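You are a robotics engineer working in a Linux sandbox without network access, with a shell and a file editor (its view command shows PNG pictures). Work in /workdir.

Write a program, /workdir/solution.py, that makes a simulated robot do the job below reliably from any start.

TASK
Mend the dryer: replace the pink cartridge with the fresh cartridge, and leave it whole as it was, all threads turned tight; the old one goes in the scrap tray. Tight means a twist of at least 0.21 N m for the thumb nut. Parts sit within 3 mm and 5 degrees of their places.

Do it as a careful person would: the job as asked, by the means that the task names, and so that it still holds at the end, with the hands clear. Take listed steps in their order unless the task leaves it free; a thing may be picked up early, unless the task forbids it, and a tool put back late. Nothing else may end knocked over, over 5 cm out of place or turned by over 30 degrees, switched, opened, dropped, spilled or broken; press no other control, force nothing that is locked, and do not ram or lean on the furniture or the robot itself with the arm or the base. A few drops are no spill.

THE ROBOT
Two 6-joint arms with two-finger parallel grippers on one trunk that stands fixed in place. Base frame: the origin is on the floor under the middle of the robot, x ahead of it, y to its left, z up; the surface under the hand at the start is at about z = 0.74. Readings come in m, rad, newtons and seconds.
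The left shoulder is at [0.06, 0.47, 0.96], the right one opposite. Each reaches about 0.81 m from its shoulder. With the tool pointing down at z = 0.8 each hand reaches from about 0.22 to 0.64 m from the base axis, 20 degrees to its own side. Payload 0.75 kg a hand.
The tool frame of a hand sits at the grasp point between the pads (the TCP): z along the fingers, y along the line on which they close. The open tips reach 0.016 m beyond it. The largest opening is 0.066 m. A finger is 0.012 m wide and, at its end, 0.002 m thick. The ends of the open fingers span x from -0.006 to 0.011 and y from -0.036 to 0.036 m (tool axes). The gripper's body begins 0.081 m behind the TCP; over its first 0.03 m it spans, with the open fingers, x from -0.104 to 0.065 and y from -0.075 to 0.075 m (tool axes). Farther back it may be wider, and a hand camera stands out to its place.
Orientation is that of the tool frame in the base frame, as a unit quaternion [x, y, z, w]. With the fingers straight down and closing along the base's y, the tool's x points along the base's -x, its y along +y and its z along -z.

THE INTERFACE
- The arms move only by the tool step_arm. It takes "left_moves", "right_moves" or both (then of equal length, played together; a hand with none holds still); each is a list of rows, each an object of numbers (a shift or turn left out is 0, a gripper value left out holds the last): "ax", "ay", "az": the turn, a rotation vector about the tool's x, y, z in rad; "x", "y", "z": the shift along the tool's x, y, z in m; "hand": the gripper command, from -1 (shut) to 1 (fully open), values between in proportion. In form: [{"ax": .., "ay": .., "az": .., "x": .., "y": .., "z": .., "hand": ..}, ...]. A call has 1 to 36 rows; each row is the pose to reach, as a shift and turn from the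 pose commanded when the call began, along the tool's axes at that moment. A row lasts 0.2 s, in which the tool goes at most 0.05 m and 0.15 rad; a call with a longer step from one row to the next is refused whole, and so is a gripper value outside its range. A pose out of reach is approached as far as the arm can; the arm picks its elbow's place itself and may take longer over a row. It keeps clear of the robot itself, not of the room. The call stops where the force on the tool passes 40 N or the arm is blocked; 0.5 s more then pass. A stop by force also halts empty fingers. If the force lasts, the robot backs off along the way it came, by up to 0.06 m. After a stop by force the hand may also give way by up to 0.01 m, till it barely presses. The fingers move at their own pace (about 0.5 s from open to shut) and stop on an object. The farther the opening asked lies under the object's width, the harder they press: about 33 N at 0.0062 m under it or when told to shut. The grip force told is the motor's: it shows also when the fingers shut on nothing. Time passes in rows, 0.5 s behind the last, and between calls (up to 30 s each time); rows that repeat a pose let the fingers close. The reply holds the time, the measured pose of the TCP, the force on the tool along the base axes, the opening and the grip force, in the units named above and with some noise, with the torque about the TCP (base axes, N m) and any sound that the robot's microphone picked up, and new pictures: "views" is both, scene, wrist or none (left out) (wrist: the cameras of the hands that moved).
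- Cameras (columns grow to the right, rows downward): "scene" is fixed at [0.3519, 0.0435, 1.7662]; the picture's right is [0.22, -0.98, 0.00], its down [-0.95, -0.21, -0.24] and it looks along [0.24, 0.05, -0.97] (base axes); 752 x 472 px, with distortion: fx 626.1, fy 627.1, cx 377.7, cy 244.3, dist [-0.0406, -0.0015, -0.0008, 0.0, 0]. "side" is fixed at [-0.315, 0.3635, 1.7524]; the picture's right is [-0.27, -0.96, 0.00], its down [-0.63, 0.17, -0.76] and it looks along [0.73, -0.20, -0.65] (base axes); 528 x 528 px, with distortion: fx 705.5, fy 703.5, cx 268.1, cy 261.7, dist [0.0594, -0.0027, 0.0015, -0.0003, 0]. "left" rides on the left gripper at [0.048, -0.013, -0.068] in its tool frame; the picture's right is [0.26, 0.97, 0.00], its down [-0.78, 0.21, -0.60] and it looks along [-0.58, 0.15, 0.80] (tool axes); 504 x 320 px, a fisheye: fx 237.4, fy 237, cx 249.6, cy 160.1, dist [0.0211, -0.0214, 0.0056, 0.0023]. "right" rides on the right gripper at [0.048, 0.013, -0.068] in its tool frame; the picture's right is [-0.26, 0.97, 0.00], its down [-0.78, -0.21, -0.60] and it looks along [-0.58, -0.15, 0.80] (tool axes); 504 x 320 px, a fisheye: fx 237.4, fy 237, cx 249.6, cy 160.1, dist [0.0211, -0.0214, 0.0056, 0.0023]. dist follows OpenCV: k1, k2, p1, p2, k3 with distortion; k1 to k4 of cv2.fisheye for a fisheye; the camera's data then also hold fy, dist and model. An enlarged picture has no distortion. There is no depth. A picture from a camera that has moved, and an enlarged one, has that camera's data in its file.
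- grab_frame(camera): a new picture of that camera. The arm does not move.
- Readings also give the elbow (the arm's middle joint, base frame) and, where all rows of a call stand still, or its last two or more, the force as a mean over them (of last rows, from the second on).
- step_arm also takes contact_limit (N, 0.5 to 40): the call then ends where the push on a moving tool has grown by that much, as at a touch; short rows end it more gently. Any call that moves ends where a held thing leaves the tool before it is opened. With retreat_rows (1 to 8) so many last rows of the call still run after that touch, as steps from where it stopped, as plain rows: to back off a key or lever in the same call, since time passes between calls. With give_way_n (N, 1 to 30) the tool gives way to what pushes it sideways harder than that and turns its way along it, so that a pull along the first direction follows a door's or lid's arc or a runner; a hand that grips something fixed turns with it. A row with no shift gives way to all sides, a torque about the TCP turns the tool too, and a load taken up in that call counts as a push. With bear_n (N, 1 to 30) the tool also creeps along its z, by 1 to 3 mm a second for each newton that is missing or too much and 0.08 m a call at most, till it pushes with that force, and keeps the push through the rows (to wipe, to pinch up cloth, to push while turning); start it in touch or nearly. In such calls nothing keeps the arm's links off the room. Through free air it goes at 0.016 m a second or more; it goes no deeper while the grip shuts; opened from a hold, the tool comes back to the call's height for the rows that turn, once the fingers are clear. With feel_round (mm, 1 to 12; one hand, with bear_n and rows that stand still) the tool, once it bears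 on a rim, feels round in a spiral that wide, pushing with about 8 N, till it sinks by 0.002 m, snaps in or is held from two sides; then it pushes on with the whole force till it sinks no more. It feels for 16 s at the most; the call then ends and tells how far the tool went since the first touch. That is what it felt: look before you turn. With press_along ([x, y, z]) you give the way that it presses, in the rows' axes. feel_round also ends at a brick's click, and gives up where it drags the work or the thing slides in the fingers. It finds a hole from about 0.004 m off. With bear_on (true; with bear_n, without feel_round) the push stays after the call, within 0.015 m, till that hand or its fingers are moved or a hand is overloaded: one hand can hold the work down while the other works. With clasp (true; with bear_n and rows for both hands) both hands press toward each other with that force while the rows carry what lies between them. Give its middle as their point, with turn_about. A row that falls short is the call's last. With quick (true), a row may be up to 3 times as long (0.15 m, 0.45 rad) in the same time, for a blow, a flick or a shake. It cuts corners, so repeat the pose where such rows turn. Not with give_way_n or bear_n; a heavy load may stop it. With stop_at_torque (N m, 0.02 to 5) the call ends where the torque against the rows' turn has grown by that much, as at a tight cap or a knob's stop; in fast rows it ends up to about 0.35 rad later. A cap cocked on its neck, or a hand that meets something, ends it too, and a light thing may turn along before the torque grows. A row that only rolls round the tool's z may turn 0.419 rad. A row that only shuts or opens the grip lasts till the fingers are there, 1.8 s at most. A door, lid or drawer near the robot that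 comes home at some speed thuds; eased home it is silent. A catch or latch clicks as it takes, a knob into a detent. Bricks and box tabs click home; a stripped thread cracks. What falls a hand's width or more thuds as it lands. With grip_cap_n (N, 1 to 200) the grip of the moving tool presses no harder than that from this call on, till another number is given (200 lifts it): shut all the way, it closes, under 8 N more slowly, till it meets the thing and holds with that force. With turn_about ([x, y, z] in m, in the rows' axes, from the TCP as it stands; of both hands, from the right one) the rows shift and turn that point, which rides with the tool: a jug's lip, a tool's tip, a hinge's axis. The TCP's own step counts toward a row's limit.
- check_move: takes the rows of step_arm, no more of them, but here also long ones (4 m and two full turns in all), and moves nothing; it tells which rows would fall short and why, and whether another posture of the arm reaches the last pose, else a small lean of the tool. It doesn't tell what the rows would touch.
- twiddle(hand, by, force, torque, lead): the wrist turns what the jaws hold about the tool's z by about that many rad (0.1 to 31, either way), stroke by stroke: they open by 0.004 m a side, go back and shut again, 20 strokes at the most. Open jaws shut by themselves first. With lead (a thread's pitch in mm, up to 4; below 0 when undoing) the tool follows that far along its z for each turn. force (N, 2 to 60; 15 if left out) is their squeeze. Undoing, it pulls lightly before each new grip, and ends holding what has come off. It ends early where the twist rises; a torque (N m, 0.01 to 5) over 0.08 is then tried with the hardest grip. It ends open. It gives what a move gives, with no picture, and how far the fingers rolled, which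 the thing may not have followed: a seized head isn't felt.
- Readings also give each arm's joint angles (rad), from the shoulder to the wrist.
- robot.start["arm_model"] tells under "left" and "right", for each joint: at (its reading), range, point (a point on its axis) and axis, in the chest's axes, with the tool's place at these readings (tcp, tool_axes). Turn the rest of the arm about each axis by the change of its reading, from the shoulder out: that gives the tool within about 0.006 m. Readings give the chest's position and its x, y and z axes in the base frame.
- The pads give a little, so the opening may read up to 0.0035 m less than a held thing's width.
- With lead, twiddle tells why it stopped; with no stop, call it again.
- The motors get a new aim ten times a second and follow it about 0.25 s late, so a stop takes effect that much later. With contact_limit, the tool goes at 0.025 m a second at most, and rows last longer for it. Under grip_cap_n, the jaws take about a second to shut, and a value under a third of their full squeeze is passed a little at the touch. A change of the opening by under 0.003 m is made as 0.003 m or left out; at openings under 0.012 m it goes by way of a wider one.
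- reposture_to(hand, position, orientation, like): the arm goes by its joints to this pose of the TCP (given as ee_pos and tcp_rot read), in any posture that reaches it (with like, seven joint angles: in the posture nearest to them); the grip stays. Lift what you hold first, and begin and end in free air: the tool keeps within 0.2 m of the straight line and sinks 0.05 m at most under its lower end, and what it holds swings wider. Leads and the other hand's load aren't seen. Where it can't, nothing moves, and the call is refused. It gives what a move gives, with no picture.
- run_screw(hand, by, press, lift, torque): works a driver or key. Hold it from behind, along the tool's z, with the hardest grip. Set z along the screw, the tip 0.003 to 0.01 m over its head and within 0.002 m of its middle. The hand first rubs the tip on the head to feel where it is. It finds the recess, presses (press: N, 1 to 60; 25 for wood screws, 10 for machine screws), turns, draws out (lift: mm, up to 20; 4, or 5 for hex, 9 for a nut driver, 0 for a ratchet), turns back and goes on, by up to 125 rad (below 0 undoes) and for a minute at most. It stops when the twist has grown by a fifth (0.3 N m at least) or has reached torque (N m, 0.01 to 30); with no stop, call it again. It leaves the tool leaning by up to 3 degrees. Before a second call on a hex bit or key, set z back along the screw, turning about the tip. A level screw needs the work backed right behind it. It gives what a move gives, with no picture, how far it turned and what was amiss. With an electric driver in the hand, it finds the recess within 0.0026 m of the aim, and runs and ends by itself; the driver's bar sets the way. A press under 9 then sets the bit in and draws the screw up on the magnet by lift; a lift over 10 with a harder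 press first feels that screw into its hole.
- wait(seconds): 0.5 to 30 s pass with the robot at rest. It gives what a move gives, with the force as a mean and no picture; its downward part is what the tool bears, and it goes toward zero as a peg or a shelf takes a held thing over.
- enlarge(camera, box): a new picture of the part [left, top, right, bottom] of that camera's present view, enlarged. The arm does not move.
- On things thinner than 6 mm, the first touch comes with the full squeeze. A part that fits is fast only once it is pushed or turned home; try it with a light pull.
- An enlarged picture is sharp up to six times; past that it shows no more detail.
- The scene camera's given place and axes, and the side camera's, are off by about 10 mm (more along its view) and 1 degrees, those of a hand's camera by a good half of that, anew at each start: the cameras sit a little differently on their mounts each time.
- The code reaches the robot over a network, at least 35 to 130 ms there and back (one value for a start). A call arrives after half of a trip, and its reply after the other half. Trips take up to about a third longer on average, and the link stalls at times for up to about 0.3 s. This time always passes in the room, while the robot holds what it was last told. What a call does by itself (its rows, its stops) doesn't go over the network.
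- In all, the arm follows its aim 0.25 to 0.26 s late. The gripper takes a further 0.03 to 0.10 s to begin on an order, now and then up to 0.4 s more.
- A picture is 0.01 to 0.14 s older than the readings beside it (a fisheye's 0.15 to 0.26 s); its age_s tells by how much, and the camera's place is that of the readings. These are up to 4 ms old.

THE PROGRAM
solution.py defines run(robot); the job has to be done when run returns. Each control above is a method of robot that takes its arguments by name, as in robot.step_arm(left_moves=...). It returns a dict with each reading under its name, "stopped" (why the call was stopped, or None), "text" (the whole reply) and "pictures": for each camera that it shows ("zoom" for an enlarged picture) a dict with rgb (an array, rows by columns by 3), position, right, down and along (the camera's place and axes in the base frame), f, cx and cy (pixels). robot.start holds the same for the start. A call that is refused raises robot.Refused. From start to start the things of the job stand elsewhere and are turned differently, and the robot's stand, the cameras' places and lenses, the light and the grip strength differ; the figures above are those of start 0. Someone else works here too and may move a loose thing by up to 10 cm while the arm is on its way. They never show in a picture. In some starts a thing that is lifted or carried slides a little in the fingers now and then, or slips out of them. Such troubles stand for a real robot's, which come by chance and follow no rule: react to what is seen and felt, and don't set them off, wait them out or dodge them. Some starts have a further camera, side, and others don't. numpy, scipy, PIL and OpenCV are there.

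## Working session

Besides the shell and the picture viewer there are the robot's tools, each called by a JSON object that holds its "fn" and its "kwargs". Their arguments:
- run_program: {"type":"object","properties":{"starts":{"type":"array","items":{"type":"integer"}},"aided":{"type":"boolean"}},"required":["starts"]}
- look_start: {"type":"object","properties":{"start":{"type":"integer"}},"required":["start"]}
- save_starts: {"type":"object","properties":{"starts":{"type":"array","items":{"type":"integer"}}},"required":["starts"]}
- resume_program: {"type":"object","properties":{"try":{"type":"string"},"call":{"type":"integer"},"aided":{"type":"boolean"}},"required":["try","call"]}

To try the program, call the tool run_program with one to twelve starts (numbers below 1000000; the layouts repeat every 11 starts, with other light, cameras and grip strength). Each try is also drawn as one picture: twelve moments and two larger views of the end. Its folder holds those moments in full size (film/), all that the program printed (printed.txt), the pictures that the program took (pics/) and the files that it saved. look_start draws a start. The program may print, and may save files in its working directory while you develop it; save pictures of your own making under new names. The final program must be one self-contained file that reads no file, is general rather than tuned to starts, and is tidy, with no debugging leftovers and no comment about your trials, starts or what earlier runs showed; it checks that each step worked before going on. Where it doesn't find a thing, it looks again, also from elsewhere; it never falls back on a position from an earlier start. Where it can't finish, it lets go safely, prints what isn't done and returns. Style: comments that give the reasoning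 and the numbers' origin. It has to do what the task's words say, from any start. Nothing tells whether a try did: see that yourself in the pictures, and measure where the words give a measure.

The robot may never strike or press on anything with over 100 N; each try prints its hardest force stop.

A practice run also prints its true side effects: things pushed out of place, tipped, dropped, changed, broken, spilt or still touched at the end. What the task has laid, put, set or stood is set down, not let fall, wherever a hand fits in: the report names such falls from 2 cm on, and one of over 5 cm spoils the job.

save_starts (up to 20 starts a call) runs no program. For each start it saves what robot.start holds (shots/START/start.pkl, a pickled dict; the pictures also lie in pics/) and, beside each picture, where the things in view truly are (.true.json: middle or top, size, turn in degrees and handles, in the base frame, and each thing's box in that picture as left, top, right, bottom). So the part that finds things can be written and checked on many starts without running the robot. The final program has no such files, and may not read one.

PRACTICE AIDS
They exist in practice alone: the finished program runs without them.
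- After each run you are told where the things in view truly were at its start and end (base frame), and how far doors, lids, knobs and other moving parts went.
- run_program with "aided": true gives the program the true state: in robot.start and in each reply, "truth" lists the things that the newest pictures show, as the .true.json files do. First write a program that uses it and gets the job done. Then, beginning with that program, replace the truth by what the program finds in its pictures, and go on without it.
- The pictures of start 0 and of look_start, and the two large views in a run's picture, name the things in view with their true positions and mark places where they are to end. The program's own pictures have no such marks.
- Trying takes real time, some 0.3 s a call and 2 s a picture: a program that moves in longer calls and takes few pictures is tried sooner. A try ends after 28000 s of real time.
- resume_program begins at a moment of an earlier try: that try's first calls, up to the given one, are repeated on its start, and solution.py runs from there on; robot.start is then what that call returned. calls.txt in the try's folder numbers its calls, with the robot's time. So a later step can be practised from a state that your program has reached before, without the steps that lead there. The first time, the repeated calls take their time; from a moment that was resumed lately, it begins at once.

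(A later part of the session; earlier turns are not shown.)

```bash
cd /workdir && cat src/d_arm.py src/e_room.py
```

```text
# ---------------------------------------------------------------- the arms

class Chain:
    """The six moving joints: waist, shoulder, elbow, forearm, wrist, roll."""

    def __init__(self, start, side):
        model = start["arm_model"][side]
        chest = frame(np.transpose(start["chest axes"]), start["chest position"])
        self.used = norm(model["axis"], axis=1) > 0.5
        self.rest = np.array(model["at"])[self.used]
        self.axes = np.array(model["axis"])[self.used] @ chest[:3, :3].T
        self.axes /= norm(self.axes, axis=1)[:, None]
        self.pivots = apply(chest, np.array(model["point"])[self.used])
        self.shoulder = self.pivots[1]
        axes = Rotation.from_matrix(chest[:3, :3] @ np.transpose(model["tool_axes"])).as_matrix()
        self.tool = frame(axes, apply(chest, np.array(model["tcp"])))
        self.low, self.high = np.transpose(model["range"])[:, self.used]
        self.low[2] = 0.42  # the elbow is straight at 0.2, where the arm can't be steered

    def unfold(self, joints):
        """The tool's pose, and its shift and turn for a turn of each joint."""
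        pose, axes, pivots = np.eye(4), [], []
        for axis, pivot, angle in zip(self.axes, self.pivots, joints - self.rest):
            axes.append(pose[:3, :3] @ axis)
            pivots.append(apply(pose, pivot))
            rotation = turn(axis * angle)
            pose = pose @ frame(rotation, pivot - rotation @ pivot)
        pose = pose @ self.tool
        return pose, np.vstack([np.cross(axes, pose[:3, 3] - pivots).T, np.transpose(axes)])

    def pose(self, joints):
        return self.unfold(joints)[0]

    def solve(self, goal, joints):
        """The joints near the given ones that come closest to the goal.  A radian counts
        as only 0.1 m, so that at the end of its reach the tool leans before it falls short."""
        weights = np.array([1, 1, 1, 0.1, 0.1, 0.1])
        for _ in range(25):
            pose, slopes = self.unfold(joints)
            miss = weights * np.r_[goal[:3, 3] - pose[:3, 3], turn_vector(goal[:3, :3] @ pose[:3, :3].T)]
            slopes = slopes * weights[:, None]
            for _ in range(2):
                step = np.linalg.solve(slopes.T @ slopes + 1e-6 * np.eye(6), slopes.T @ miss)
                at_stop = ((joints <= self.low) & (step < 0)) | ((joints >= self.high) & (step > 0))
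                slopes = slopes * ~at_stop
            joints = np.clip(joints + step / max(1, abs(step).max() / 0.5), self.low, self.high)
            if abs(step).max() < 1e-4:
                break
        return joints


Sighting = namedtuple("Sighting", "score pose error doubt")


class Hand:
    """One arm with its gripper and camera.  All poses here are the best guess of true ones."""

    ROW = ("x", "y", "z", "ax", "ay", "az")
    UNKNOWN = spread(0.006, 0.006, 0.008, 0.05, 0.05, 0.05)  # the readings' error, as the description gives it

    def __init__(self, robot, side):
        self.robot, self.side = robot, side
        self.chain = Chain(robot.start, side)
        self.take_readings(robot.start)
        self.command = self.joints.copy()
        picture = robot.start["pictures"][side]
        self.lens = picture["f"], picture["cx"], picture["cy"]
        self.eye, self.eye_known = inv(self.read) @ View(picture).pose, False
        self.error = np.zeros(6)  # shift and turn about the TCP, base axes, from the read pose to the true one
        self.fixes = []           # (joints, error, its covariance) as the camera has found them
        self.part = self.hold = None  # what is in the fingers, and its pose in the tool frame

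    def take_readings(self, reply):
        def reading(name):
            return np.array(reply[f"{self.side}_{name}"], float)
        # The joints' angles are rounded to 1 mrad; the position, told to 0.1 mm, refines them.
        joints = reading("joint angles")[self.chain.used]
        pose, slopes = self.chain.unfold(joints)
        self.joints = joints + np.linalg.pinv(slopes[:3]) @ (reading("ee_pos") - pose[:3, 3])
        self.read = self.chain.pose(self.joints)
        self.gap, self.torque = float(reading("finger_gap")), reading("ft_torque")

    def slack(self):
        """A joint sticks until its command is this far ahead of it (measured by moving each one
        to and fro).  The shoulder's friction grows with the arm's weight on it, so with the reach."""
        reach = norm((self.read[:3, 3] - self.chain.shoulder)[:2])
        return np.array([4.0, 24 * reach, 7.0, 2.0, 3.0, 4.5]) / 1000

    # ---- where the hand truly is

    def corrected(self, read, sign=1):
        return frame(turn(sign * self.error[3:]) @ read[:3, :3], read[:3, 3] + sign * self.error[:3])

    @property
    def pose(self):
        return self.corrected(self.read)

    @property
    def camera(self):
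        return self.pose @ self.eye

    def pose_at(self, joints):
        return self.corrected(self.chain.pose(joints))

    def joints_for(self, goal, near):
        return self.chain.solve(self.corrected(goal, -1), near)

    def nearest_fix(self, joints):
        """The error found in the most similar posture, and how far it can be trusted in this one.
        The error changes by about 4 mm and 0.03 rad per radian of the joints, hardly with the roll."""
        if not self.fixes:
            return np.zeros(6), self.UNKNOWN
        apart = [norm((joints - fix[0]) * (1, 1, 1, 1, 1, 0.15)) for fix in self.fixes]
        index = np.argmin(apart - 0.01 * np.arange(len(apart)))  # the newer, the better
        shift, tilt = 0.0005 + 0.006 * min(apart[index], 1.2), 0.003 + 0.04 * min(apart[index], 1.2)
        return self.fixes[index][1], self.fixes[index][2] + spread(shift, shift, shift, tilt, tilt, tilt)

    # ---- seeing

    def look(self, half_width=0.5, below=0.0):
        """A picture from the top edge of the fisheye, which looks along the fingers, down to
        a little below its middle; both measures are in radians from that middle."""
        self.take_readings(self.robot.wait(seconds=0.5))  # the picture is up to 0.26 s old
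        self.check_hold(None)
        f, cx, cy = self.lens
        box = [cx - half_width * f, 0, cx + half_width * f, cy + below * f]
        return View(self.robot.enlarge(camera=self.side, box=[int(v) for v in box])["pictures"]["zoom"])

    def find_eye(self):
        """The camera sits some 5 mm off its told place; the fingers in its picture give the true one."""
        for gap in (0.066, 0.045, 0.03):
            self.open(gap)
            fit = match(self.look(0.6, 0.3), fingers(self.gap), inv(self.eye),
                        spread(0.006, 0.006, 0.006, 0.004, 0.004, 0.004), tries=12, reach=45)
            if fit.score > 0.5:
                self.eye, self.eye_known = inv(fit.pose), True
                return
        raise Trouble(f"the {self.side} camera does not make out its fingers")

    def in_the_way(self, others=()):
        """What may hide something from the camera: the fingers, their load, and other (pose, shape)s."""
        blockers = [(inv(self.eye), fingers(self.gap, whole=True))]
        if self.part:
            blockers.append((inv(self.eye) @ self.hold, self.part.hull))
        return blockers + [(inv(self.camera) @ pose, shape) for pose, shape in others]

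    def sight(self, view, shape, pose, doubt, others=(), anchor=None, **search):
        """Looks for a shape near a pose that is known up to the covariance doubt.  What the picture
        shows amiss is shared out between the thing and the hand by how unsure each one is.
        With an anchor, only the place of that point of the shape is trusted, not its tilt."""
        expected = inv(self.camera) @ pose
        effect = -carry_over(inv(pose) @ frame(None, self.pose[:3, 3]))
        own = self.nearest_fix(self.joints)[1]
        for slop in (0, 1):  # the second time, as if the hand were as unsure as at the start
            own = own + slop * self.UNKNOWN
            both = doubt + effect @ own @ effect.T
            fit = match(view, shape, expected, both, self.in_the_way(others), **search)
            if fit.score > SEEN:
                break
            search = {"tries": 32, "reach": 45}
        if anchor is not None:
            there = fit.pose @ frame(None, anchor)
            fit = Fit(carried(fit.pose, there, frame(expected[:3, :3], there[:3, 3])), both, fit.score)
        pose = pose @ twist(doubt @ inv(both) @ untwist(inv(expected) @ fit.pose))
        tool = pose @ inv(fit.pose) @ inv(self.eye)
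        gain = own @ effect.T @ inv(both)
        error = np.r_[tool[:3, 3] - self.read[:3, 3], turn_vector(tool[:3, :3] @ self.read[:3, :3].T)]
        return Sighting(fit.score, pose, error, own - gain @ (both - fit.spread) @ gain.T)

    def believe(self, sighting):
        self.error = sighting.error
        self.fixes.append((self.joints, sighting.error, sighting.doubt))

    # ---- moving

    def send(self, rows, **options):
        try:
            reply = self.robot.step_arm(**{f"{self.side}_moves": rows}, **options)
        except self.robot.Refused as refusal:
            raise Trouble(f"a move of the {self.side} arm was refused: {refusal}") from None
        self.take_readings(reply)
        if reply["stopped"]:
            self.command = self.joints.copy()  # after a stop the robot aims at where it is
        return reply["stopped"]

    def follow(self, path):
        """Goes through joint positions, each joint's command ahead by its slack.  What the arm
        has stayed behind beyond that is sag, and is written off."""
        for first in range(0, len(path), 20):
            slack = self.slack()
            self.command = self.joints + np.clip(self.command - self.joints, -slack, slack)
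            origin, at, rows = inv(self.chain.pose(self.command)), self.joints, []
            for joints in path[first:first + 20]:
                moves = abs(joints - at) > 0.001  # the encoders count in steps of 1.5 mrad
                self.command = np.where(moves, joints + np.sign(joints - at) * slack, self.command)
                at = np.where(moves, joints, at)
                rows.append(dict(zip(self.ROW, untwist(origin @ self.chain.pose(self.command)).tolist())))
            self.check_hold(self.send(rows + rows[-1:]))

    def check_hold(self, stopped):
        if self.part and (self.gap < self.part.width - 0.008 or "left the tool" in (stopped or "")):
            name, self.part = self.part.name, None
            raise Trouble(f"the {name} slipped out")
        if stopped:
            raise Trouble(f"the {self.side} arm was stopped: {stopped}")

    def straight(self, joints, goal, stride):
        """The joint positions along a straight line, stride m or 0.1 rad apart at most."""
        start = self.pose_at(joints)
        shift, rotation = goal[:3, 3] - start[:3, 3], turn_vector(goal[:3, :3] @ start[:3, :3].T)
        count = int(max(norm(shift) / stride, norm(rotation) / 0.1)) + 1
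        path = [joints]
        for share in np.arange(1, count + 1) / count:
            between = frame(turn(rotation * share) @ start[:3, :3], start[:3, 3] + shift * share)
            path.append(self.joints_for(between, path[-1]))
        return path[1:]

    def thinned(self, path):
        """Leaves out what positions it can, keeping the rows within 0.03 m and 0.11 rad."""
        poses, kept = [self.chain.pose(joints) for joints in path], []
        last = self.read
        for joints, pose, following in zip(path, poses, poses[1:]):
            step = untwist(inv(last) @ following)
            if norm(step[:3]) > 0.03 or norm(step[3:]) > 0.11:
                kept.append(joints)
                last = pose
        return kept + path[-1:]

    def line(self, goal, stride=0.01):
        self.follow(self.straight(self.joints, goal, stride))

    def creep(self, shift, point, pressing=False):
        """Shifts a point of the tool frame by a few mm.  A turn of the aim comes out some 3 mrad wrong,
        which is 1 mm at the finger tips.  So the aim is only shifted, as far as it takes to drag
        the joints through their slack and along."""
        slack = self.slack()
        ahead = np.clip(self.command - self.joints, -slack, slack)
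        if not pressing:  # in free air, a longer lead is more likely misjudged than real
            self.command += 0.3 * (self.joints + ahead - self.command)
        aim, slopes = self.chain.unfold(self.command)
        per_shift = np.linalg.pinv(slopes)[:, :3]
        effect = slopes[:3] + np.cross(slopes[3:].T, aim[:3, :3] @ point).T
        step = np.zeros(3)
        for _ in range(200):
            pull = ahead + per_shift @ step
            step += 0.2 * (shift - effect @ (pull - np.clip(pull, -slack, slack)))
        self.command = self.chain.solve(moved(aim, step), self.command)
        self.check_hold(self.send([dict(zip(self.ROW, (step @ aim[:3, :3]).tolist()))] * 2))

    def miss(self, goal, point):
        return apply(goal, point) - apply(self.pose, point)

    def settle(self, goal, point=np.array([0, 0, 0.013]), within=0.0007):
        """Nudges the hand until a point of the tool frame, else the middle of the pads, is at its goal."""
        for attempt in range(7):
            miss, askew = self.miss(goal, point), norm(turn_vector(goal[:3, :3] @ self.pose[:3, :3].T))
            if norm(miss) > 0.006 or askew > (0.04 if attempt else 0.02):
                self.line(goal)
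            elif norm(miss[:2]) > within or abs(miss[2]) > 0.0015:
                self.creep(miss, point)
            else:
                return

    def relax(self):
        """Takes the push out of the arm by aiming at where it is."""
        row = untwist(inv(self.chain.pose(self.command)) @ self.read)
        self.command = self.joints.copy()
        self.check_hold(self.send([dict(zip(self.ROW, row.tolist()))] * 2))

    def roll(self, angle, stride=0.4, **options):
        """Turns the tool about its z and nothing else; tells why it stopped, if it did."""
        count = int(abs(angle) / stride) + 1
        self.command[5] -= angle  # the last joint's axis is the tool's -z
        return self.send([{"az": angle * (i + 1) / count} for i in range(count)], **options)

    def open(self, gap):
        self.part = self.hold = None
        if abs(gap - self.gap) > 0.002:
            self.send([{"hand": float(np.clip(gap / 0.033 - 1, -1, 1))}])

    def shut(self):
        self.send([{"hand": -1.0}])


# ---------------------------------------------------------------- the table from above

class Survey:
    """A picture from above, laid flat on the table in cells of 2.5 mm."""

    CELL, CORNER, CELLS = 0.0025, np.array([0.15, -0.6]), (400, 640)

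    def __init__(self, view):
        self.view = view
        self.grid = self.CORNER + self.CELL * np.dstack(np.indices(self.CELLS))
        pixels = view.project(apply(inv(view.pose), np.dstack([self.grid, np.full(self.CELLS, TABLE_Z)])))
        self.seen = ((pixels > 1) & (pixels < view.size - 2)).all(2)
        self.rgb = sample(cv2.GaussianBlur(view.rgb, (0, 0), 0.8), pixels)
        red, green, blue = np.log(self.rgb + 8).transpose(2, 0, 1)
        # Colours are taken as ratios to the table's, which fills most of the space
        # in front of the robot; that takes out the light and the camera's cast.
        colour = np.dstack([red - green, blue - green, green])
        ahead = self.seen & (abs(self.grid - (0.5, 0.15)) < (0.2, 0.3)).all(2)
        table = np.median(colour[ahead if ahead.any() else self.seen], 0)
        self.red, self.blue, self.light = (colour - table).transpose(2, 0, 1)
        self.yellow = self.seen & (self.blue < -0.5)
        # Glare makes the table as white as paper, but it has no edges.  So the bare table
        # is every smooth patch that on the whole has the table's colour.
        smooth = cv2.GaussianBlur(colour * (2, 2, 1), (0, 0), 1.0)
        self.steep = norm(np.dstack(np.gradient(smooth, axis=(0, 1))), axis=2)
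        count, patches = cv2.connectedComponents(((self.steep < 0.04) & self.seen).astype(np.uint8), connectivity=4)
        self.bare = np.zeros(self.CELLS, bool)
        for label in np.flatnonzero(np.bincount(patches.ravel(), minlength=count)[1:] > 400) + 1:
            patch = patches == label
            if abs(np.median(self.red[patch])) < 0.09 and abs(np.median(self.blue[patch])) < 0.12:
                self.bare |= patch & (self.blue > -0.25) & (self.light > -1.0)
        self.room = cv2.distanceTransform(self.bare.astype(np.uint8), cv2.DIST_L2, 5) * self.CELL

    def share(self, mask, inner, outer):
        """For each cell, the share of the ring around it that the mask covers."""
        reach = int(outer / self.CELL)
        radius = norm(np.indices((2 * reach + 1,) * 2) - reach, axis=0) * self.CELL
        ring = ((radius >= inner) & (radius <= outer)).astype(np.float32)
        return cv2.filter2D(mask.astype(np.float32), -1, ring / ring.sum())

    def changes(self, earlier):
        """Where the picture differs from an earlier one of the same camera by more than grain and soft
        shadows do.  Even the clear jacket darkens the table by a tenth."""
        step = cv2.GaussianBlur(np.log((self.rgb + 30) / (earlier.rgb + 30)), (0, 0), 1.0)
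        shade = cv2.medianBlur((128 + 200 * step).clip(0, 255).astype(np.uint8), 51) / 200 - 0.64
        step = norm(step - shade, axis=2)
        return (step > 0.04 + 4 * np.median(step[earlier.bare])) & self.seen

    def disc(self, radius):
        return cv2.getStructuringElement(cv2.MORPH_ELLIPSE, (2 * round(radius / self.CELL) + 1,) * 2)

    def hidden(self, things, margin=0.005):
        """The cells that (pose, shape)s hide from the camera."""
        cover, eye = np.zeros(self.CELLS, np.uint8), self.view.pose[:3, 3]
        for pose, shape in things:
            for piece in shape:
                rays = apply(pose, piece.points) - eye
                spots = eye[:2] + rays[:, :2] * (TABLE_Z - eye[2]) / np.minimum(rays[:, 2:], -0.005)
                cells = ((spots - self.CORNER) / self.CELL).astype(np.int32)
                cv2.fillConvexPoly(cover, cv2.convexHull(cells[:, ::-1].copy()), 1)
        return cv2.dilate(cover, self.disc(margin)) > 0

    def foreign(self, things):
        """The cells within 10 mm of what is not bare table, a thin line, or one of the things with its shadow."""
        rest = (~self.bare & ~self.hidden(things, 0.035)).astype(np.uint8)
        return cv2.dilate(cv2.erode(rest, self.disc(0.005)), self.disc(0.015)) > 0

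    def table_top(self):
        """The cells well inside the table's outline."""
        corners = cv2.convexHull(cv2.findNonZero(self.bare.astype(np.uint8)))
        return cv2.erode(cv2.fillConvexPoly(np.zeros(self.CELLS, np.uint8), corners, 1), self.disc(0.015)) > 0

    def walls(self, square):
        """Walls along the table's far edges, which run along the axes of this pose."""
        ways = [axis * np.sign(axis[0]) for axis in square[:3, :2].T]
        return [Piece([1000 * (((self.grid[self.bare] @ way[:2]).max() + depth) * way + along * np.cross(UP, way) + height * UP)
                       for depth in (0, 0.3) for along in (-1, 1) for height in (0.7, 1.4)]) for way in ways]

    def peaks(self, merit, apart, height, count):
        """The foot points of things that show at this height where the merit is highest."""
        places, eye = [], self.view.pose[:3, 3]
        while len(places) < count and merit.max() > 0.01:
            spot = self.grid[np.unravel_index(merit.argmax(), self.CELLS)]
            merit = merit * (norm(self.grid - spot, axis=2) > apart)
            places.append(np.r_[spot + (eye[:2] - spot) * height / (eye[2] - TABLE_Z), TABLE_Z])
        return places

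    def islands(self, mask, radius, height, count=3):
        """The best places for a patch of the mask with bare table around it, unlike the leaflet's drawings."""
        mask = mask & self.seen
        merit = self.share(mask, 0, radius) - self.share(mask, radius + 0.02, radius + 0.045)
        return self.peaks(merit * self.share(self.bare, radius + 0.025, radius + 0.05)**2, radius + 0.02, height, count)

    def find(self, shape, places, yaws=(0.0,)):
        """The pose at one of the places in which the shape fits the picture best, or None."""
        to_camera, doubt = inv(self.view.pose), spread(0.015, 0.015, 0.002, 0.01, 0.01, 0.2)
        fits = [match(self.view, shape, to_camera @ standing(place, yaw), doubt, tries=0, reach=12)
                for place in places for yaw in yaws]
        best = max(fits, key=lambda fit: fit.score, default=None)
        if best is None or best.score < 0.2:
            return None
        pose = self.view.pose @ best.pose
        return standing(np.r_[pose[:2, 3], TABLE_Z], np.arctan2(pose[1, 0], pose[0, 0]))

    def leaflet(self, dryer):
        """A wedge that holds the leaflet, the nearest large white sheet: it rises from its foot
        by 0.27 m over 0.19 m.  An empty list if there is none."""
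        white = self.seen & ~self.bare & (self.light > -0.3) & (self.red > 0.07) & (self.blue > -0.15)
        sheet = cv2.morphologyEx(white.astype(np.uint8), cv2.MORPH_OPEN, np.ones((5, 5), np.uint8))
        sheet = cv2.morphologyEx(sheet, cv2.MORPH_CLOSE, np.ones((5, 5), np.uint8))
        edges = []
        for contour in cv2.findContours(sheet, cv2.RETR_EXTERNAL, cv2.CHAIN_APPROX_SIMPLE)[0]:
            if cv2.contourArea(contour) * self.CELL**2 < 0.02:
                continue
            filled = cv2.fillPoly(np.zeros_like(sheet), [contour], 1)
            core = cv2.erode(filled, np.ones((13, 13), np.uint8))  # drops the lid where it seems to touch
            cells = np.argwhere(filled & cv2.dilate(core, np.ones((15, 15), np.uint8))).astype(np.int32)
            if len(cells):
                corners = self.CORNER + self.CELL * cv2.approxPolyDP(cv2.convexHull(cells), 8, True)[:, 0]
                edges += [(a, b) for a, b in zip(corners, np.roll(corners, -1, 0)) if norm(a - b) > 0.15]
        if not edges:
            return []
        a, b = min(edges, key=lambda edge: norm(np.linspace(*edge, 20) - dryer[:2], axis=1).min())
        along = np.r_[b - a, 0] / norm(b - a)
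        back = np.cross(UP, along) * np.sign(np.cross(UP, along)[:2] @ (a - dryer[:2]))
        ends = np.r_[a, TABLE_Z] - 0.01 * along, np.r_[b, TABLE_Z] + 0.01 * along
        return [Piece([1000 * (end + depth * back + height * UP) for end in ends
                       for depth, height in ((0, 0), (0.19, 0.27), (0.25, 0.27), (0.25, 0))])]

    @classmethod
    def at(cls, values, positions):
        """What a map of the cells holds at these places; beyond its border, nothing."""
        cells = np.round((positions[..., :2] - cls.CORNER) / cls.CELL).astype(int)
        inside = ((cells >= 0) & (cells < cls.CELLS)).all(-1)
        return values[cells[..., 0] * inside, cells[..., 1] * inside] * inside
```

```bash
cd /workdir && cat src/f_plan.py
```

```text
# ---------------------------------------------------------------- choosing grips, places and paths

def tool_axes(heading, lean=0.0):
    """Fingers down and leaning toward the heading, the camera on the other side."""
    return turn(UP * heading) @ turn([0, np.pi - lean, 0])


def backed(tool, distance):
    return moved(tool, -distance * tool[:3, 2])


def nominal_hold(part, lean):
    """A part's pose in the tool frame when it is pinched in the middle of the finger tips.
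    The upright nut is held on the tool's axis instead, so that the wrist alone can turn it."""
    pinch = (0 if part.upper is NUT and lean == 0 else 0.003, 0, 0.013)
    return frame(None, pinch) @ inv(frame(tool_axes(0, lean), UP * part.grip))


def gripper_points(hand, gap):
    """Points all over fingers, camera and body (as the robot's description gives it), in the tool frame."""
    points = [finger.points[:4] * (1 - share) + finger.points[4:] * share
              for finger in fingers(gap, whole=True) for share in (0, 0.1, 0.25, 0.45, 0.7, 1)]
    points += [corners.mean(0, keepdims=True) for corners in points]
    points.append(hand.eye[:3, 3] + np.array(list(itertools.product((-0.013, 0.013), repeat=3))))
    body = np.array(list(itertools.product(np.linspace(-0.104, 0.065, 10), np.linspace(-0.075, 0.075, 9),
                                           (-0.081, -0.105, -0.13))))
    outer = (body == body.min(0))[:, :2].any(1) | (body == body.max(0)).any(1)
    return np.vstack(points + [body[outer]])


Place = namedtuple("Place", "kind pose")  # kind: "rod", "tray", "table", or "fallen" for all else
Posture = namedtuple("Posture", "cost tool")
Grip = namedtuple("Grip", "cost hand lean hold source")
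Leg = namedtuple("Leg", "cost grip place")


class Bench:
    """What stands where, and how the hands can get at it."""

    OVER_ROD = ROD_TOP + 0.012  # a part's foot passes this high, so that a small slide does not snag it

    def __init__(self, left, right):
        self.left, self.right = self.hands = left, right
        # Nut and lid tip upright by themselves from 68 and 80 degrees on, where their middles pass their rims.
        self.nut = Part("nut", NUT, NUT_UNDERSIDE, 0.1355, [(0.006, 0.0315), (0.008, 0.0315)], (0, 90, 180), (45, 95))
        self.lid = Part("lid", LID, LID_UNDERSIDE, 0.108, [(0.02, 0.028), (0.01, 0.058)], (0, 136, 180), (72, 136))
        self.jacket = Part("jacket", JACKET, JACKET_UNDERSIDE, 0.024, [(0.068, 0.056)])
        self.pink = Part("pink cartridge", CARTRIDGE, CARTRIDGE_UNDERSIDE, 0.031, [(0.054, 0.04)])
        self.fresh = Part("fresh cartridge", CARTRIDGE, CARTRIDGE_UNDERSIDE, 0.031, [(0.054, 0.04)])
        self.parts = [self.nut, self.lid, self.jacket, self.pink, self.fresh]
        self.survey = self.dryer = self.tray = None
        self.fixtures = [block((-300, 200), (-600, 600), (700, 930))]  # the trunk; leaflet and walls follow
        self.foreign = self.clutter = np.zeros(Survey.CELLS, bool)     # unknown things, and those on the table

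    def seat(self, part):
        return Place("rod", moved(self.dryer, UP * part.seat))

    def on_dryer(self, pose):
        """How far off the rod's axis a part's foot is, and how high."""
        foot = pose[:3, 3] - self.dryer[:3, 3]
        return norm(foot[:2]), foot[2]

    def place_of(self, part):
        if part.on_rod:
            return Place("rod", part.pose)
        if (abs(apply(inv(self.tray), part.middle())[:2]) < (0.06, 0.055)).all():
            return Place("tray", part.pose)
        stands = part.pose[2, 2] > 0.99 and part.pose[2, 3] < TABLE_Z + 0.008
        return Place("table" if stands else "fallen", part.pose)

    def loose(self, but=None):
        """The parts that stand about, but for one and for what the hands hold."""
        return [part for part in self.parts if part.pose is not None and not part.lost
                and part not in (but, self.left.part, self.right.part)]

    def things(self, but=None, dryer=True):
        """The (pose, solid shape) of all that is known to stand about."""
        found = [(part.pose, part.hull) for part in self.loose(but) if dryer or not part.on_rod]
        found += [(self.dryer, DRYER_HULL)] * dryer + [(self.tray, TRAY_HULL), (np.eye(4), self.fixtures)]
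        return [thing for thing in found if thing[0] is not None]

    @staticmethod
    def clearance(points, things):
        """The least distance from the things of a set of points, or of each of several sets."""
        return np.min([piece.distance(apply(inv(pose), points)).min(-1) for pose, shape in things for piece in shape], 0)

    def headroom(self, points):
        """Likewise, the least height over the table.  Clutter counts as 85 mm high; goggles have 74."""
        floor = TABLE_Z + 0.085 * Survey.at(self.clutter, points)
        return (points[..., 2] - floor).min(-1)

    # ---- postures

    def joints_for(self, hand, tool):
        """The joints for a tool pose, with the elbow up and the wrist not flipped."""
        out = tool[:3, 3] - 0.2 * tool[:3, 2] - hand.chain.shoulder  # the wrist is 0.2 m behind the TCP
        waist = -np.arctan2(out[1], out[0])
        pitch = np.clip(angle_between(tool[:3, 2], out * (1, 1, 0)) - 0.4, 0.5, 1.6)
        joints = np.array([waist, 0.6, 1.3, 0.0, pitch, 0.0])
        unrolled = hand.chain.pose(joints)
        rest = swing(tool[:3, 2], unrolled[:3, 2]) @ tool[:3, :3]
        joints[5] = np.clip(-turn_vector(unrolled[:3, :3].T @ rest)[2], -3, 3)
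        return hand.joints_for(tool, joints)

    def strain(self, hand, tool):
        """How awkward a tool pose is: a nearly straight elbow or wrist, a twisted forearm, a long roll."""
        if norm(tool[:3, 3] - 0.2 * tool[:3, 2] - hand.chain.shoulder) > 0.61:  # upper arm and forearm
            return np.inf
        joints = self.joints_for(hand, tool)
        miss = untwist(inv(tool) @ hand.pose_at(joints))
        _, _, elbow, forearm, wrist, roll = joints
        if norm(miss[:3]) > 0.002 or norm(miss[3:]) > 0.02 or wrist < 0.25 or abs(forearm) > 1.7 or abs(roll) > 2.9:
            return np.inf
        return 3 * max(0, 0.75 - elbow) + 3 * max(0, 0.5 - wrist) + 0.2 * abs(forearm) + 0.15 * abs(roll)

    def opening(self, part):
        return min(0.066, part.width + 0.026)

    def standoff(self, part):
        """How far back along the tool the finger tips are 20 mm clear of a part."""
        return 0.023 + (part.height - part.grip if part.pose[2, 2] > 0.9 else part.radius + 0.01)

    def lift(self, part, place):
        """How far a part rises to be clear of its place.  In a new posture the height is up to 20 mm unsure."""
        if place.kind == "rod":
            return self.dryer[2, 3] + self.OVER_ROD - place.pose[2, 3]
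        return 0.055 if place.kind == "tray" else 0.028

    def posture(self, hand, part, hold, place):
        """The best way round for a hand to hold a part at a place, or None."""
        axis, foot = place.pose[:3, 2], place.pose[:3, 3]
        across = np.cross(UP, foot - hand.chain.shoulder if abs(axis[2]) > 0.9 else axis)
        across = np.cross(axis, np.cross(across, axis))
        across /= norm(across)
        start = frame(np.column_stack([np.cross(across, axis), across, axis]), foot)
        pads = hold[1, :2]
        things = self.things(part, dryer=place.kind != "rod")
        points = gripper_points(hand, self.opening(part))
        floor = min(TABLE_Z, apply(place.pose, part.skin)[:, 2].min())
        best = Posture(np.inf, None)
        for spin in np.radians(sorted(range(-165, 181, 15), key=abs)):
            tool = start @ frame(turn(UP * (spin + np.arctan2(pads[0], pads[1])))) @ inv(hold)
            if tool[2, 2] > -0.45 or abs(tool[2, 1]) > 0.3:  # from above, and with the pads upright
                continue
            poses = [tool, moved(tool, UP * self.lift(part, place)), backed(tool, self.standoff(part))]
            cost = self.strain(hand, tool)
            if cost >= best.cost:
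                continue
            swept = np.vstack([apply(pose, points) for pose in poses])
            gap = self.clearance(swept, things)
            if gap < 0.004 or apply(tool, points)[:, 2].min() < floor + 0.001:
                continue
            cost = max(cost, *(self.strain(hand, pose) for pose in poses[1:]))
            cost += 50 * max(0, 0.03 - gap) + 5 * (gap < 0.008) + 12 * (self.headroom(swept) < -0.005)
            if cost < best.cost:
                best = Posture(cost, tool)
            if best.cost < 0.15 * abs(spin):  # no farther roll can do better
                break
        return None if best.tool is None else best

    # ---- who takes a part where

    def grips(self, part, source, for_rod):
        """The ways to take a part from a place, the straighter ones first.  On the rod the tool stays
        nearly upright, or its camera would not see the dryer.  A part that lies over is taken aslant,
        so that a swing of the hand from one side to the other rights it."""
        sources = [source]
        if source.kind == "rod" or for_rod:
            leans = [0] if part is self.nut else [0, 5, 10]
        elif source.pose[2, 2] > 0.99:
            leans = [0, 15, 25, 35, 45, 55]
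        else:
            leans = [sign * lean for lean in (0, 20, 35, 42, 48, 55, 90, 105, 122, 130) for sign in (1, -1)][1:]
            if part.either_end:
                sources.append(Place(source.kind, source.pose @ twist([0, 0, part.height, np.pi, 0, 0])))
        for lean, hand, source in itertools.product(np.radians(leans), self.hands, sources):
            hold = nominal_hold(part, lean)
            if take := self.posture(hand, part, hold, source):
                yield Grip(take.cost + 1.5 * abs(lean) + 0.3 * (hand is self.right), hand, lean, hold, source)

    def leg(self, part, grips, targets):
        """The best way to carry a part to one of the targets in one go, or None."""
        best = None
        for grip in grips:
            if best and best.cost <= 1.5 * abs(grip.lean):
                break
            for rank, target in enumerate(targets):
                price = grip.cost + 0.5 * (rank > 0)
                give = (not best or price < best.cost) and self.posture(grip.hand, part, grip.hold, target)
                if give and (not best or price + give.cost < best.cost):
                    best = Leg(price + give.cost, grip, target)
        return best

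    def direct(self, part, source, targets):
        return self.leg(part, self.grips(part, source, targets[0].kind == "rod"), targets)

    def tray_places(self):
        """The middle, and a spot toward each shoulder that leaves a cartridge 15 mm to the walls."""
        spots = [np.zeros(3)]
        for hand in (self.left, self.right):
            toward = apply(inv(self.tray), hand.chain.shoulder) * (1, 1, 0)
            spots.append(toward / abs(toward).max() * 0.02)
        return [Place("tray", standing(apply(self.tray, spot) + UP * TRAY_FLOOR)) for spot in spots]

    def free_spots(self, part):
        """Spots of bare table with their price, the handiest first and each 30 mm from those before."""
        spots = np.array([(x, y, TABLE_Z) for x in np.arange(0.26, 0.8, 0.02) for y in np.arange(-0.5, 0.8, 0.02)])

        def apart(position):
            return norm((spots - position)[:, :2], axis=1)

        room = Survey.at(self.survey.room, spots)
        nearest = np.min([apart(other.middle()) for other in self.loose(part)]
                         + [apart(self.dryer[:3, 3]), apart(self.tray[:3, 3]) - 0.05], 0)
        target = self.targets(part)[0]
        cost = apart(part.middle()) + apart(target.pose[:3, 3])
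        cost += 8 * (0.13 - nearest).clip(0) + 4 * (0.08 - room).clip(0) + 6 * (0.35 - spots[:, 0]).clip(0)
        if target.kind == "rod" and part is not self.fresh:  # keep out of the cartridges' way
            cost += sum(2 * (0.25 - apart(busy[:3, 3])).clip(0) for busy in (self.tray, self.fresh.pose))
        if target.kind == "rod" or part.on_rod:  # upright, a hand gets 0.59 m from its shoulder
            cost[np.minimum(*(apart(hand.chain.shoulder) for hand in self.hands)) > 0.58] = np.inf
        cost[(nearest < 0.085) | (room < part.radius + 0.025)] = np.inf
        while np.isfinite(cost).any():
            spot, price = spots[cost.argmin()], cost.min()
            cost[apart(spot) < 0.03] = np.inf
            yield spot, price

    def stopover(self, part, grips):
        """A leg to a spot of bare table from which the part can go on to where it belongs, or None."""
        found = []
        for spot, price in itertools.islice(self.free_spots(part), 60):
            place = Place("table", standing(spot))
            there = self.leg(part, grips, [place])
            if there and (onward := self.direct(part, place, self.targets(part))):
                found.append(there._replace(cost=there.cost + onward.cost + 4 * price))
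            if len(found) == 3:
                break
        return min(found, key=lambda leg: leg.cost, default=None)

    def tumble(self, part, grips):
        """A leg that turns a fallen part as far as one swing of the hand can, or None.  The part
        then tips upright by itself, or lies so that the next swing will right it."""
        spots = [spot for spot, _ in itertools.islice(self.free_spots(part), 12)]
        for tilt, spot, heading in itertools.product(part.stages, spots, np.arange(8) * np.pi / 4):
            place = Place("fallen", part.resting(spot, tilt, heading))
            there = self.leg(part, grips, [place])
            onward = Place("table", part.resting(spot, 0 if part.either_end else part.stages[0], heading))
            if there and (tilt < 1.5 or self.direct(part, place, [onward])):
                return there
        return None

    def targets(self, part):
        return self.tray_places() if part is self.pink else [self.seat(part)]

    def aside(self, part, grips):
        """A leg that ends on the table."""
        leg = self.stopover(part, grips) or part.pose[2, 2] < 0.5 and self.tumble(part, grips)
        if not leg:
            raise Trouble(f"no hand can take the {part.name} where it has to go")
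        return leg

    def plan(self, part, goal):
        """The next leg of a part's way to the "table", the "tray" or the "rod"."""
        source = self.place_of(part)
        return (goal != "table" and self.direct(part, source, self.targets(part))
                or self.aside(part, list(self.grips(part, source, False))))

    # ---- paths

    def travel(self, hand, goal):
        """Takes the hand to a pose by the lowest path that keeps 30 mm from everything, or less where
        its ends have less.  It also keeps the elbow bent, since a straight one reads friction as a blow."""
        hand.error = hand.nearest_fix(self.joints_for(hand, goal))[0]
        end, start = self.joints_for(hand, goal), hand.pose
        points = gripper_points(hand, hand.gap)
        if hand.part:
            points = np.vstack([points, apply(hand.hold, hand.part.skin[::3])])
        things = self.things()

        def spare(path):
            poses = np.array([hand.pose_at(joints) for joints in path])
            swept = np.array([apply(pose, points) for pose in poses])
            room = np.minimum(self.clearance(swept, things), self.headroom(swept) + 0.008)
            wanted = np.min([room[k] - 0.002 + 0.2 * norm(poses[:, :3, 3] - poses[k, :3, 3], axis=1) for k in (0, -1)], 0)
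            if room.min() < min(0.004, wanted.min()):
                return -np.inf
            bend = path[:, 2].min() - min(0.62, path[0, 2], path[-1, 2]) + 0.03
            return min((room - wanted.clip(max=0.03)).min(), 0.1 * bend)

        def by_joints(a, b):
            count = int(max(abs(b - a).sum() / 0.1, abs(b - a)[:3].sum() * 0.7 / 0.025)) + 1
            return list(np.linspace(a, b, count + 1)[1:])

        sideways = np.cross(UP, goal[:3, 3] - start[:3, 3])
        sideways /= max(norm(sideways), 1e-6)
        best = (-np.inf, None)
        for rise, detour in itertools.product((0, 0.025, 0.05, 0.09, 0.13, 0.18), (0, 0.07, -0.07, 0.14, -0.14)):
            height = max(start[2, 3], goal[2, 3]) + rise
            up = [hand.joints] + hand.straight(hand.joints, moved(start, UP * (height - start[2, 3])), 0.02)
            down = ([end] + hand.straight(end, moved(goal, UP * (height - goal[2, 3])), 0.02))[::-1]
            middle = (up[-1] + down[0]) / 2
            if detour:
                middle = hand.joints_for(moved(hand.pose_at(middle), detour * sideways), middle)
            corners = up + [middle] + down
            path = [joints for a, b in zip(corners, corners[1:]) for joints in by_joints(a, b)]
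            best = max(best, (spare(np.array([hand.joints] + path)), path), key=lambda option: option[0])
            if best[0] >= 0:
                break
        if best[1] is None:
            raise Trouble(f"there is no clear path for the {hand.side} hand")
        hand.follow(hand.thinned(best[1]))

    def hover(self, hand, heading=0.5):
        """Takes the hand above the leaflet's top.  As it stands, this parks it close to its shoulder and
        swung to the left: that takes the left hand off the work and the right one away from the wall."""
        position = hand.chain.shoulder + (0.3 * np.cos(heading), 0.3 * np.sin(heading), 0.11)
        if norm(hand.pose[:3, 3] - position) > 0.04:
            self.travel(hand, frame(tool_axes(heading), position))
```

```bash
cd /workdir && sed -n 1,300p src/g_job.py
```

```text
# ---------------------------------------------------------------- finding things

class Finder(Bench):
    """Keeps the bench's picture of the world true."""

    def __init__(self, robot):
        super().__init__(Hand(robot, "left"), Hand(robot, "right"))
        self.robot = robot
        self.scene = View(robot.start["pictures"]["scene"]).pose

    def overview(self):
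        height, width = self.robot.start["pictures"]["scene"]["rgb"].shape[:2]
        return View(self.robot.enlarge(camera="scene", box=[0, 0, width, height])["pictures"]["zoom"], self.scene)

    def vantages(self):
        """The table from one place after another, each with the hand that looks: the scene camera
        first, with the arms out of its way, then the hands from high up."""
        for hand in self.hands:
            self.hover(hand)
        yield None, Survey(self.overview())
        for hand, heading in ((self.left, -0.3), (self.left, -0.9), (self.left, 0.3), (self.right, 0.9), (self.right, 0.3)):
            self.hover(self.left if hand is self.right else self.right)
            self.hover(hand, heading)
            view = hand.look(0.6, 0.3)
            view.pose = hand.camera
            yield hand, Survey(view)

    def close_up(self, camera, pose, point):
        """The 0.18 m around a point, enlarged.  A hand's fisheye maps angles, the scene camera tangents."""
        lens = self.robot.start["pictures"][camera]
        ray = apply(inv(pose), point)
        scale = 1 / ray[2] if camera == "scene" else np.arctan2(norm(ray[:2]), ray[2]) / norm(ray[:2])
        half, size = lens["f"] * 0.09 / norm(ray), np.array(lens["rgb"].shape[1::-1])
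        middle = np.clip((lens["cx"], lens["cy"]) + lens["f"] * scale * ray[:2], half, size - half)
        box = [int(v) for v in (*(middle - half), *(middle + half))]
        return View(self.robot.enlarge(camera=camera, box=box)["pictures"]["zoom"], pose)

    def whole_dryer(self):
        return (BASE[:3] + [lathe([(28, 24), (28, 114)])]
                + [piece.raised(part.seat) for part in (self.lid, self.nut) for piece in part.upper])

    def find_tray(self, top):
        tray = top.find(TRAY, top.islands(top.yellow, 0.06, 0.02, 1), np.arange(8) * np.pi / 8)
        self.tray = self.tray if tray is None else tray

    def look_round(self):
        """Finds dryer, fresh cartridge, tray and leaflet."""
        for _, top in self.vantages():
            self.survey = self.survey or top
            if self.dryer is None:
                navy = (top.blue > 0.12) & (top.light < -0.45) & (top.red < 0.08)
                self.dryer = top.find(self.whole_dryer(), top.islands(navy, 0.05, 0.024), np.arange(8) * np.pi / 8)
            if self.dryer is not None and self.fresh.pose is None:
                blue = (top.blue > 0.3) & (top.red < -0.1) & (norm(top.grid - self.dryer[:2, 3], axis=2) > 0.065)
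                self.fresh.pose = top.find(CARTRIDGE, top.islands(blue, 0.02, 0.04))
            if self.tray is None:
                self.find_tray(top)
            if self.fresh.pose is not None and self.tray is not None:
                break
        else:
            raise Trouble("the dryer, the fresh cartridge or the tray is not to be seen")
        self.fixtures[1:] = self.survey.leaflet(self.dryer[:3, 3])
        for part in (self.nut, self.lid, self.jacket, self.pink):
            part.pose, part.on_rod, part.doubt = self.seat(part).pose, True, ON_THE_ROD

    def meet_dryer(self):
        """Finds the dryer with the hand camera.  It is bolted down, so it is the landmark from now on."""
        hand = self.left
        hand.find_eye()
        out = self.dryer[:3, 3] - hand.chain.shoulder
        doubt = spread(0.02, 0.02, 0.0005, 0.001, 0.001, 0.04)
        for swivel, height in ((0, 0.22), (0.8, 0.24), (-0.8, 0.24)):
            axes = tool_axes(np.arctan2(out[1], out[0]) + swivel)
            self.travel(hand, frame(axes, self.dryer[:3, 3] + height * UP + 0.04 * axes[:, 0]))
            view = hand.look(0.55, 0.1)
            # From far off the square base looks the same after a quarter turn.
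            found = max((hand.sight(view, self.whole_dryer(), self.dryer @ standing(np.zeros(3), yaw), doubt,
                                    tries=24, reach=60) for yaw in (0, np.pi / 2)), key=lambda s: s.score)
            if found.score > SEEN:
                break
        else:
            raise Trouble("the hand camera does not find the dryer")
        # Once the dryer is the landmark, all that is left unsure is what the picture leaves open.
        hand.believe(found._replace(doubt=spread(0.001, 0.001, 0.001, 0.005, 0.005, 0.005)))
        offset = (found.pose - self.dryer)[:3, 3] * (1, 1, 0)
        self.scene = self.survey.view.pose = moved(self.scene, offset)
        self.survey, self.tray = Survey(self.survey.view), moved(self.tray, offset)
        yaw = np.arctan2(found.pose[1, 0], found.pose[0, 0])
        # Half a turn changes only the side of the nozzles, and there the table is not bare.
        self.dryer = min((standing(found.pose[:3, 3], yaw + half) for half in (0, np.pi)),
                         key=lambda pose: Survey.at(self.survey.room, apply(pose, NOZZLE_TIPS)).sum())
        for part in self.parts:
            part.pose = self.seat(part).pose if part.on_rod else moved(part.pose, offset)

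    def map_room(self):
        """Notes what else stands about.  A second picture shows what the parked left arm hid in the first."""
        self.fixtures[1:] = self.survey.leaflet(self.dryer[:3, 3]) + self.survey.walls(self.dryer)
        known, second = self.things() + [(self.tray, TRAY)], Survey(self.overview())
        self.foreign = self.survey.foreign([thing for thing in known if thing[1] is not self.fixtures])
        self.clutter = self.survey.foreign(known) & second.foreign(known) & (self.survey.table_top() | second.table_top())

    def sight_dryer(self, hand, view):
        mounted = [(part.pose, part.hull) for part in self.parts if part.on_rod and part is not hand.part]
        found = hand.sight(view, BASE, self.dryer, np.zeros((6, 6)), mounted)
        if found.score > SEEN:
            hand.believe(found)
        return found.score > SEEN

    def sight_part(self, hand, part):
        """Looks for a part where it should be, and takes the news."""
        view = hand.look()
        if part.on_rod:
            self.sight_dryer(hand, view)
            part.pose = moved(self.dryer, UP * self.on_dryer(part.pose)[1])
        others = [(other.pose, other.hull) for other in self.parts
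                  if other is not part and not (other.on_rod and part.on_rod)]
        # The small black nut shows its tilt poorly, and on the dryer the base's rims pass for a part's foot.
        vague = part.on_rod or part is self.nut and part.doubt is not LEANING and abs(part.pose[2, 2]) > 0.9
        found = hand.sight(view, part.shape(), part.pose, part.own_doubt(part.pose, part.doubt), others,
                           anchor=UP * 0.8 * part.height if vague else None)
        if found.score < SEEN:
            raise Trouble(f"the {part.name} is not where it was")
        hand.believe(found)
        part.pose, part.doubt = found.pose, ON_THE_ROD if part.on_rod else SEEN_CLOSE
        part.unproven.clear()

    def sight_hold(self, hand, view):
        """Measures how the part sits in the fingers: the pads centre it, but it can slide and swing between them."""
        for play in (1, 3):
            about_pads = carry_over(inv(hand.hold) @ frame(None, (0, 0, 0.013)))
            doubt = spread(0.002 * play, 0.0007, 0.003 * play, 0.015, 0.06 * play, 0.01)
            doubt = about_pads @ doubt @ about_pads.T + spread(0, 0, 0, 0, 0, 0.4)
            fit = match(view, hand.part.shape(), inv(hand.eye) @ hand.hold, doubt, hand.in_the_way()[:1],
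                        tries=16 * play)
            if fit.score > SEEN + 0.07 * (play == 1):
                hand.hold = hand.eye @ fit.pose
                return True
        return False

    # ---- a part that has slipped or has been moved

    def suspects(self, part, hand, top):
        """The spots that show something new which no known thing accounts for, the likeliest first, and all
        cells that may show the part.  The scene camera compares its pictures; a hand looks for edges."""
        known = [(other.pose, other.hull) for other in self.loose(part)]
        if hand:
            known += [(self.dryer, DRYER_HULL), (self.tray, TRAY_HULL), (hand.pose, fingers(hand.gap, whole=True))]
            cells = top.seen & ~self.foreign & ~top.hidden(known, 0.01)
        else:
            known.append((self.dryer, [lathe([(28, 24), (28, 151)])]))  # what stood on the dryer at the start
            cells = top.changes(self.survey) & ~self.foreign & ~top.hidden(known)
        size = max(part.radius, part.height / 2)
        new = cells & (top.steep > 0.03) if hand else cells
        merit = cv2.GaussianBlur(new.astype(np.float32), (0, 0), 0.6 * size / top.CELL)
        away = norm(top.grid - part.middle()[:2], axis=2)
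        merit *= (merit > 0.1) * (merit >= cv2.dilate(merit, top.disc(0.01))) / (1 + (away / 0.2)**2)
        return top.peaks(merit, size, min(part.radius, part.height / 2), 6), cells

    def search(self, part):
        """Tries every way that the part can lie on each suspect spot.  If none will do, it has likely
        slid back down the rod, where it shows poorly from afar."""
        seat = self.seat(part).pose @ frame(None, UP * 0.005 * (part is self.nut))
        for hand, top in self.vantages():
            if not hand:
                self.find_tray(top)
            spots, cells = self.suspects(part, hand, top)
            best, found = SEEN - 0.05, None
            if self.next_on_rod(part) and not part.misses(seat):
                best, found = SEEN, seat
            for spot in spots:
                view = self.close_up(hand.side if hand else "scene", top.view.pose, spot + UP * part.radius)
                for tilt in part.rests:
                    for heading in np.arange(1 if np.sin(tilt) < 0.1 else 12 if part.either_end else 24) * np.pi / 12:
                        score, pose = self.try_pose(view, part, part.resting(spot, tilt, heading))
                        score *= min(1, cells[top.hidden([(pose, part.hull)], 0)].mean() / 0.5) if score > best else 1
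                        if score > best:
                            best, found = score, pose
                if best > 0.4:
                    break
            if found is not None:
                part.on_rod, part.lost = found is seat, False
                part.pose, part.doubt = (seat, ON_THE_ROD) if part.on_rod else self.borne(part, found, top.view.pose)
                part.unproven.append(part.pose)
                return
        raise Trouble(f"the {part.name} is nowhere to be seen")

    def next_on_rod(self, part):
        below = {self.nut: [self.lid], self.lid: [self.jacket], self.jacket: [self.pink, self.fresh]}.get(part)
        return any(other.on_rod for other in below) if below else not any(other.on_rod for other in self.parts)

    def try_pose(self, view, part, pose):
        """How well a part fits the picture near a pose, and where."""
        to_camera, doubt = inv(view.pose), part.own_doubt(pose, spread(0.02, 0.02, 0.012, 0.03, 0.03, 0.15))
        blockers = [(to_camera @ where, shape) for where, shape in self.things(part)[:-1]]
        reach = int(view.f * 0.02 / norm((to_camera @ pose)[:3, 3]))
        fit = match(view, part.shape(pose), to_camera @ pose, doubt, blockers, tries=0, reach=reach)
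        pose = view.pose @ fit.pose
        score = fit.score - 0.1 * part.misses(pose)
        if part.upper is CARTRIDGE:  # the two differ only in colour: blue has 1.5 times its red and more
            red, _, blue = sample(view.rgb, view.project(apply(fit.pose, np.linspace(0.01, 0.07, 20)[None, :, None] * UP)))[0].T
            score *= (np.percentile((blue + 5) / (red + 5), 80) > 1.4) == (part is self.fresh)
        return score, pose

    def borne(self, part, pose, camera):
        """From afar the distance is unsure, so the part is slid along the line of sight until it rests
        on the table or on what stands there.  Gives its pose and doubt."""
        middle, things = part.middle(pose), self.things(part)
        ray = camera[:3, 3] - middle
        tilt = min(part.rests, key=lambda rest: abs(rest - angle_between(pose[:3, 2], UP)))
        pose = part.resting(middle, tilt, np.arctan2(pose[1, 2], pose[0, 2]))
        pose = moved(pose, middle - part.middle(pose))
        for height in np.arange(0, 0.04, 0.004):
            pose = moved(pose, ray / ray[2] * (TABLE_Z + height - apply(pose, part.skin)[:, 2].min()))
            gap = self.clearance(apply(pose, part.skin), things)
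            if gap > -0.005:
                break
        return pose, LEANING if gap < 0.004 else SEEN_FROM_AFAR


# ---------------------------------------------------------------- the job

class Job(Finder):
    PITCH = 0.00125  # the rod is an M8
    TIGHT = 0.33     # N m beyond friction: 0.21 is asked, and the gears may swallow a quarter
    ROLL = 2.7       # a stroke goes from -ROLL to ROLL of the wrist's 3.05

    # ---- picking up

    def approach(self, part, grip):
        """Brings the open hand before a part and looks at it.  Gives the tool's pose for the grip,
        or None if the part lies so differently that a new plan is called for."""
        hand, part.pose = grip.hand, grip.source.pose
        self.hover(self.right if hand is self.left else self.left)
        if not hand.eye_known:
            hand.find_eye()
        grasp = self.posture(hand, part, grip.hold, grip.source).tool
        hand.open(self.opening(part))
        self.travel(hand, backed(grasp, self.standoff(part) + 2 * np.sqrt(part.doubt[0, 0])))
        self.sight_part(hand, part)
        shift = norm(part.middle() - part.middle(grip.source.pose))
        if shift < 0.015 and angle_between(part.pose[:3, 2], grip.source.pose[:3, 2]) < 0.15:
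            return carried(grasp, grip.source.pose, part.pose)
        return None

    def pick(self, part, grip):
        """Takes a part and lifts it clear; False if that needs a new plan."""
        hand, grasp = grip.hand, self.approach(part, grip)
        if grasp is None:
            return False
        near = backed(grasp, self.standoff(part) - 0.012)
        hand.line(near)
        hand.settle(near, within=0.0015)
        hand.line(grasp)
        before = part.pose
        self.sight_part(hand, part)
        hand.settle(carried(grasp, before, part.pose), within=0.0006 if part is self.nut else 0.001)
        if part is self.nut and part.on_rod:
            self.unscrew(hand)
        else:
            self.pinch(hand, part)
        part.on_rod = False
        self.raise_part(hand, grip.source)
        return True

    def pinch(self, hand, part):
        hold = inv(hand.pose) @ part.pose
        hand.shut()
        if not -0.005 < hand.gap - part.width < 0.002:  # the pads give by up to 3.5 mm
            raise Trouble(f"the fingers did not close on the {part.name}")
        hold[1, 3] -= apply(hold, UP * part.grip)[1]
        hand.part, hand.hold = part, hold

    def raise_part(self, hand, place):
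        foot = place.pose[:3, 3] + UP * self.lift(hand.part, place)
        for _ in range(3):
            rest = foot - (hand.pose @ hand.hold)[:3, 3]
            if rest[2] < 0.004:
                break
            hand.line(moved(hand.pose, rest if place.kind == "rod" else UP * rest[2]), 0.008)
            self.sight_hold(hand, hand.look())

    # ---- putting down

    def lower(self, hand, goal, stride):
        """Takes the part straight down to the tool's goal, unless something bears it first.  The force
        reading is swamped by friction, so a touch shows as the hand staying behind its aim, with about
        1 N per mm.  In free air, too, it sticks for a step or two, but not for four."""
        foot, heights, stuck = hand.hold[:3, 3], [hand.pose[2, 3]], False
        while (miss := hand.miss(goal, foot))[2] < -0.001:
            step = 0.002 if stuck else np.clip(-miss[2], 0.002, stride)
            if step > 0.004:
                hand.line(moved(goal, -UP * (miss[2] + step)))
            else:
                hand.creep(np.r_[0.7 * miss[:2], -step], foot, stuck)  # a full correction would overshoot
            heights.append(hand.pose[2, 3])
            stuck = heights[-2] - heights[-1] < step / 2
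            if len(heights) > 4 and heights[-5] - heights[-1] < 0.0022:
                return False
        return True
```

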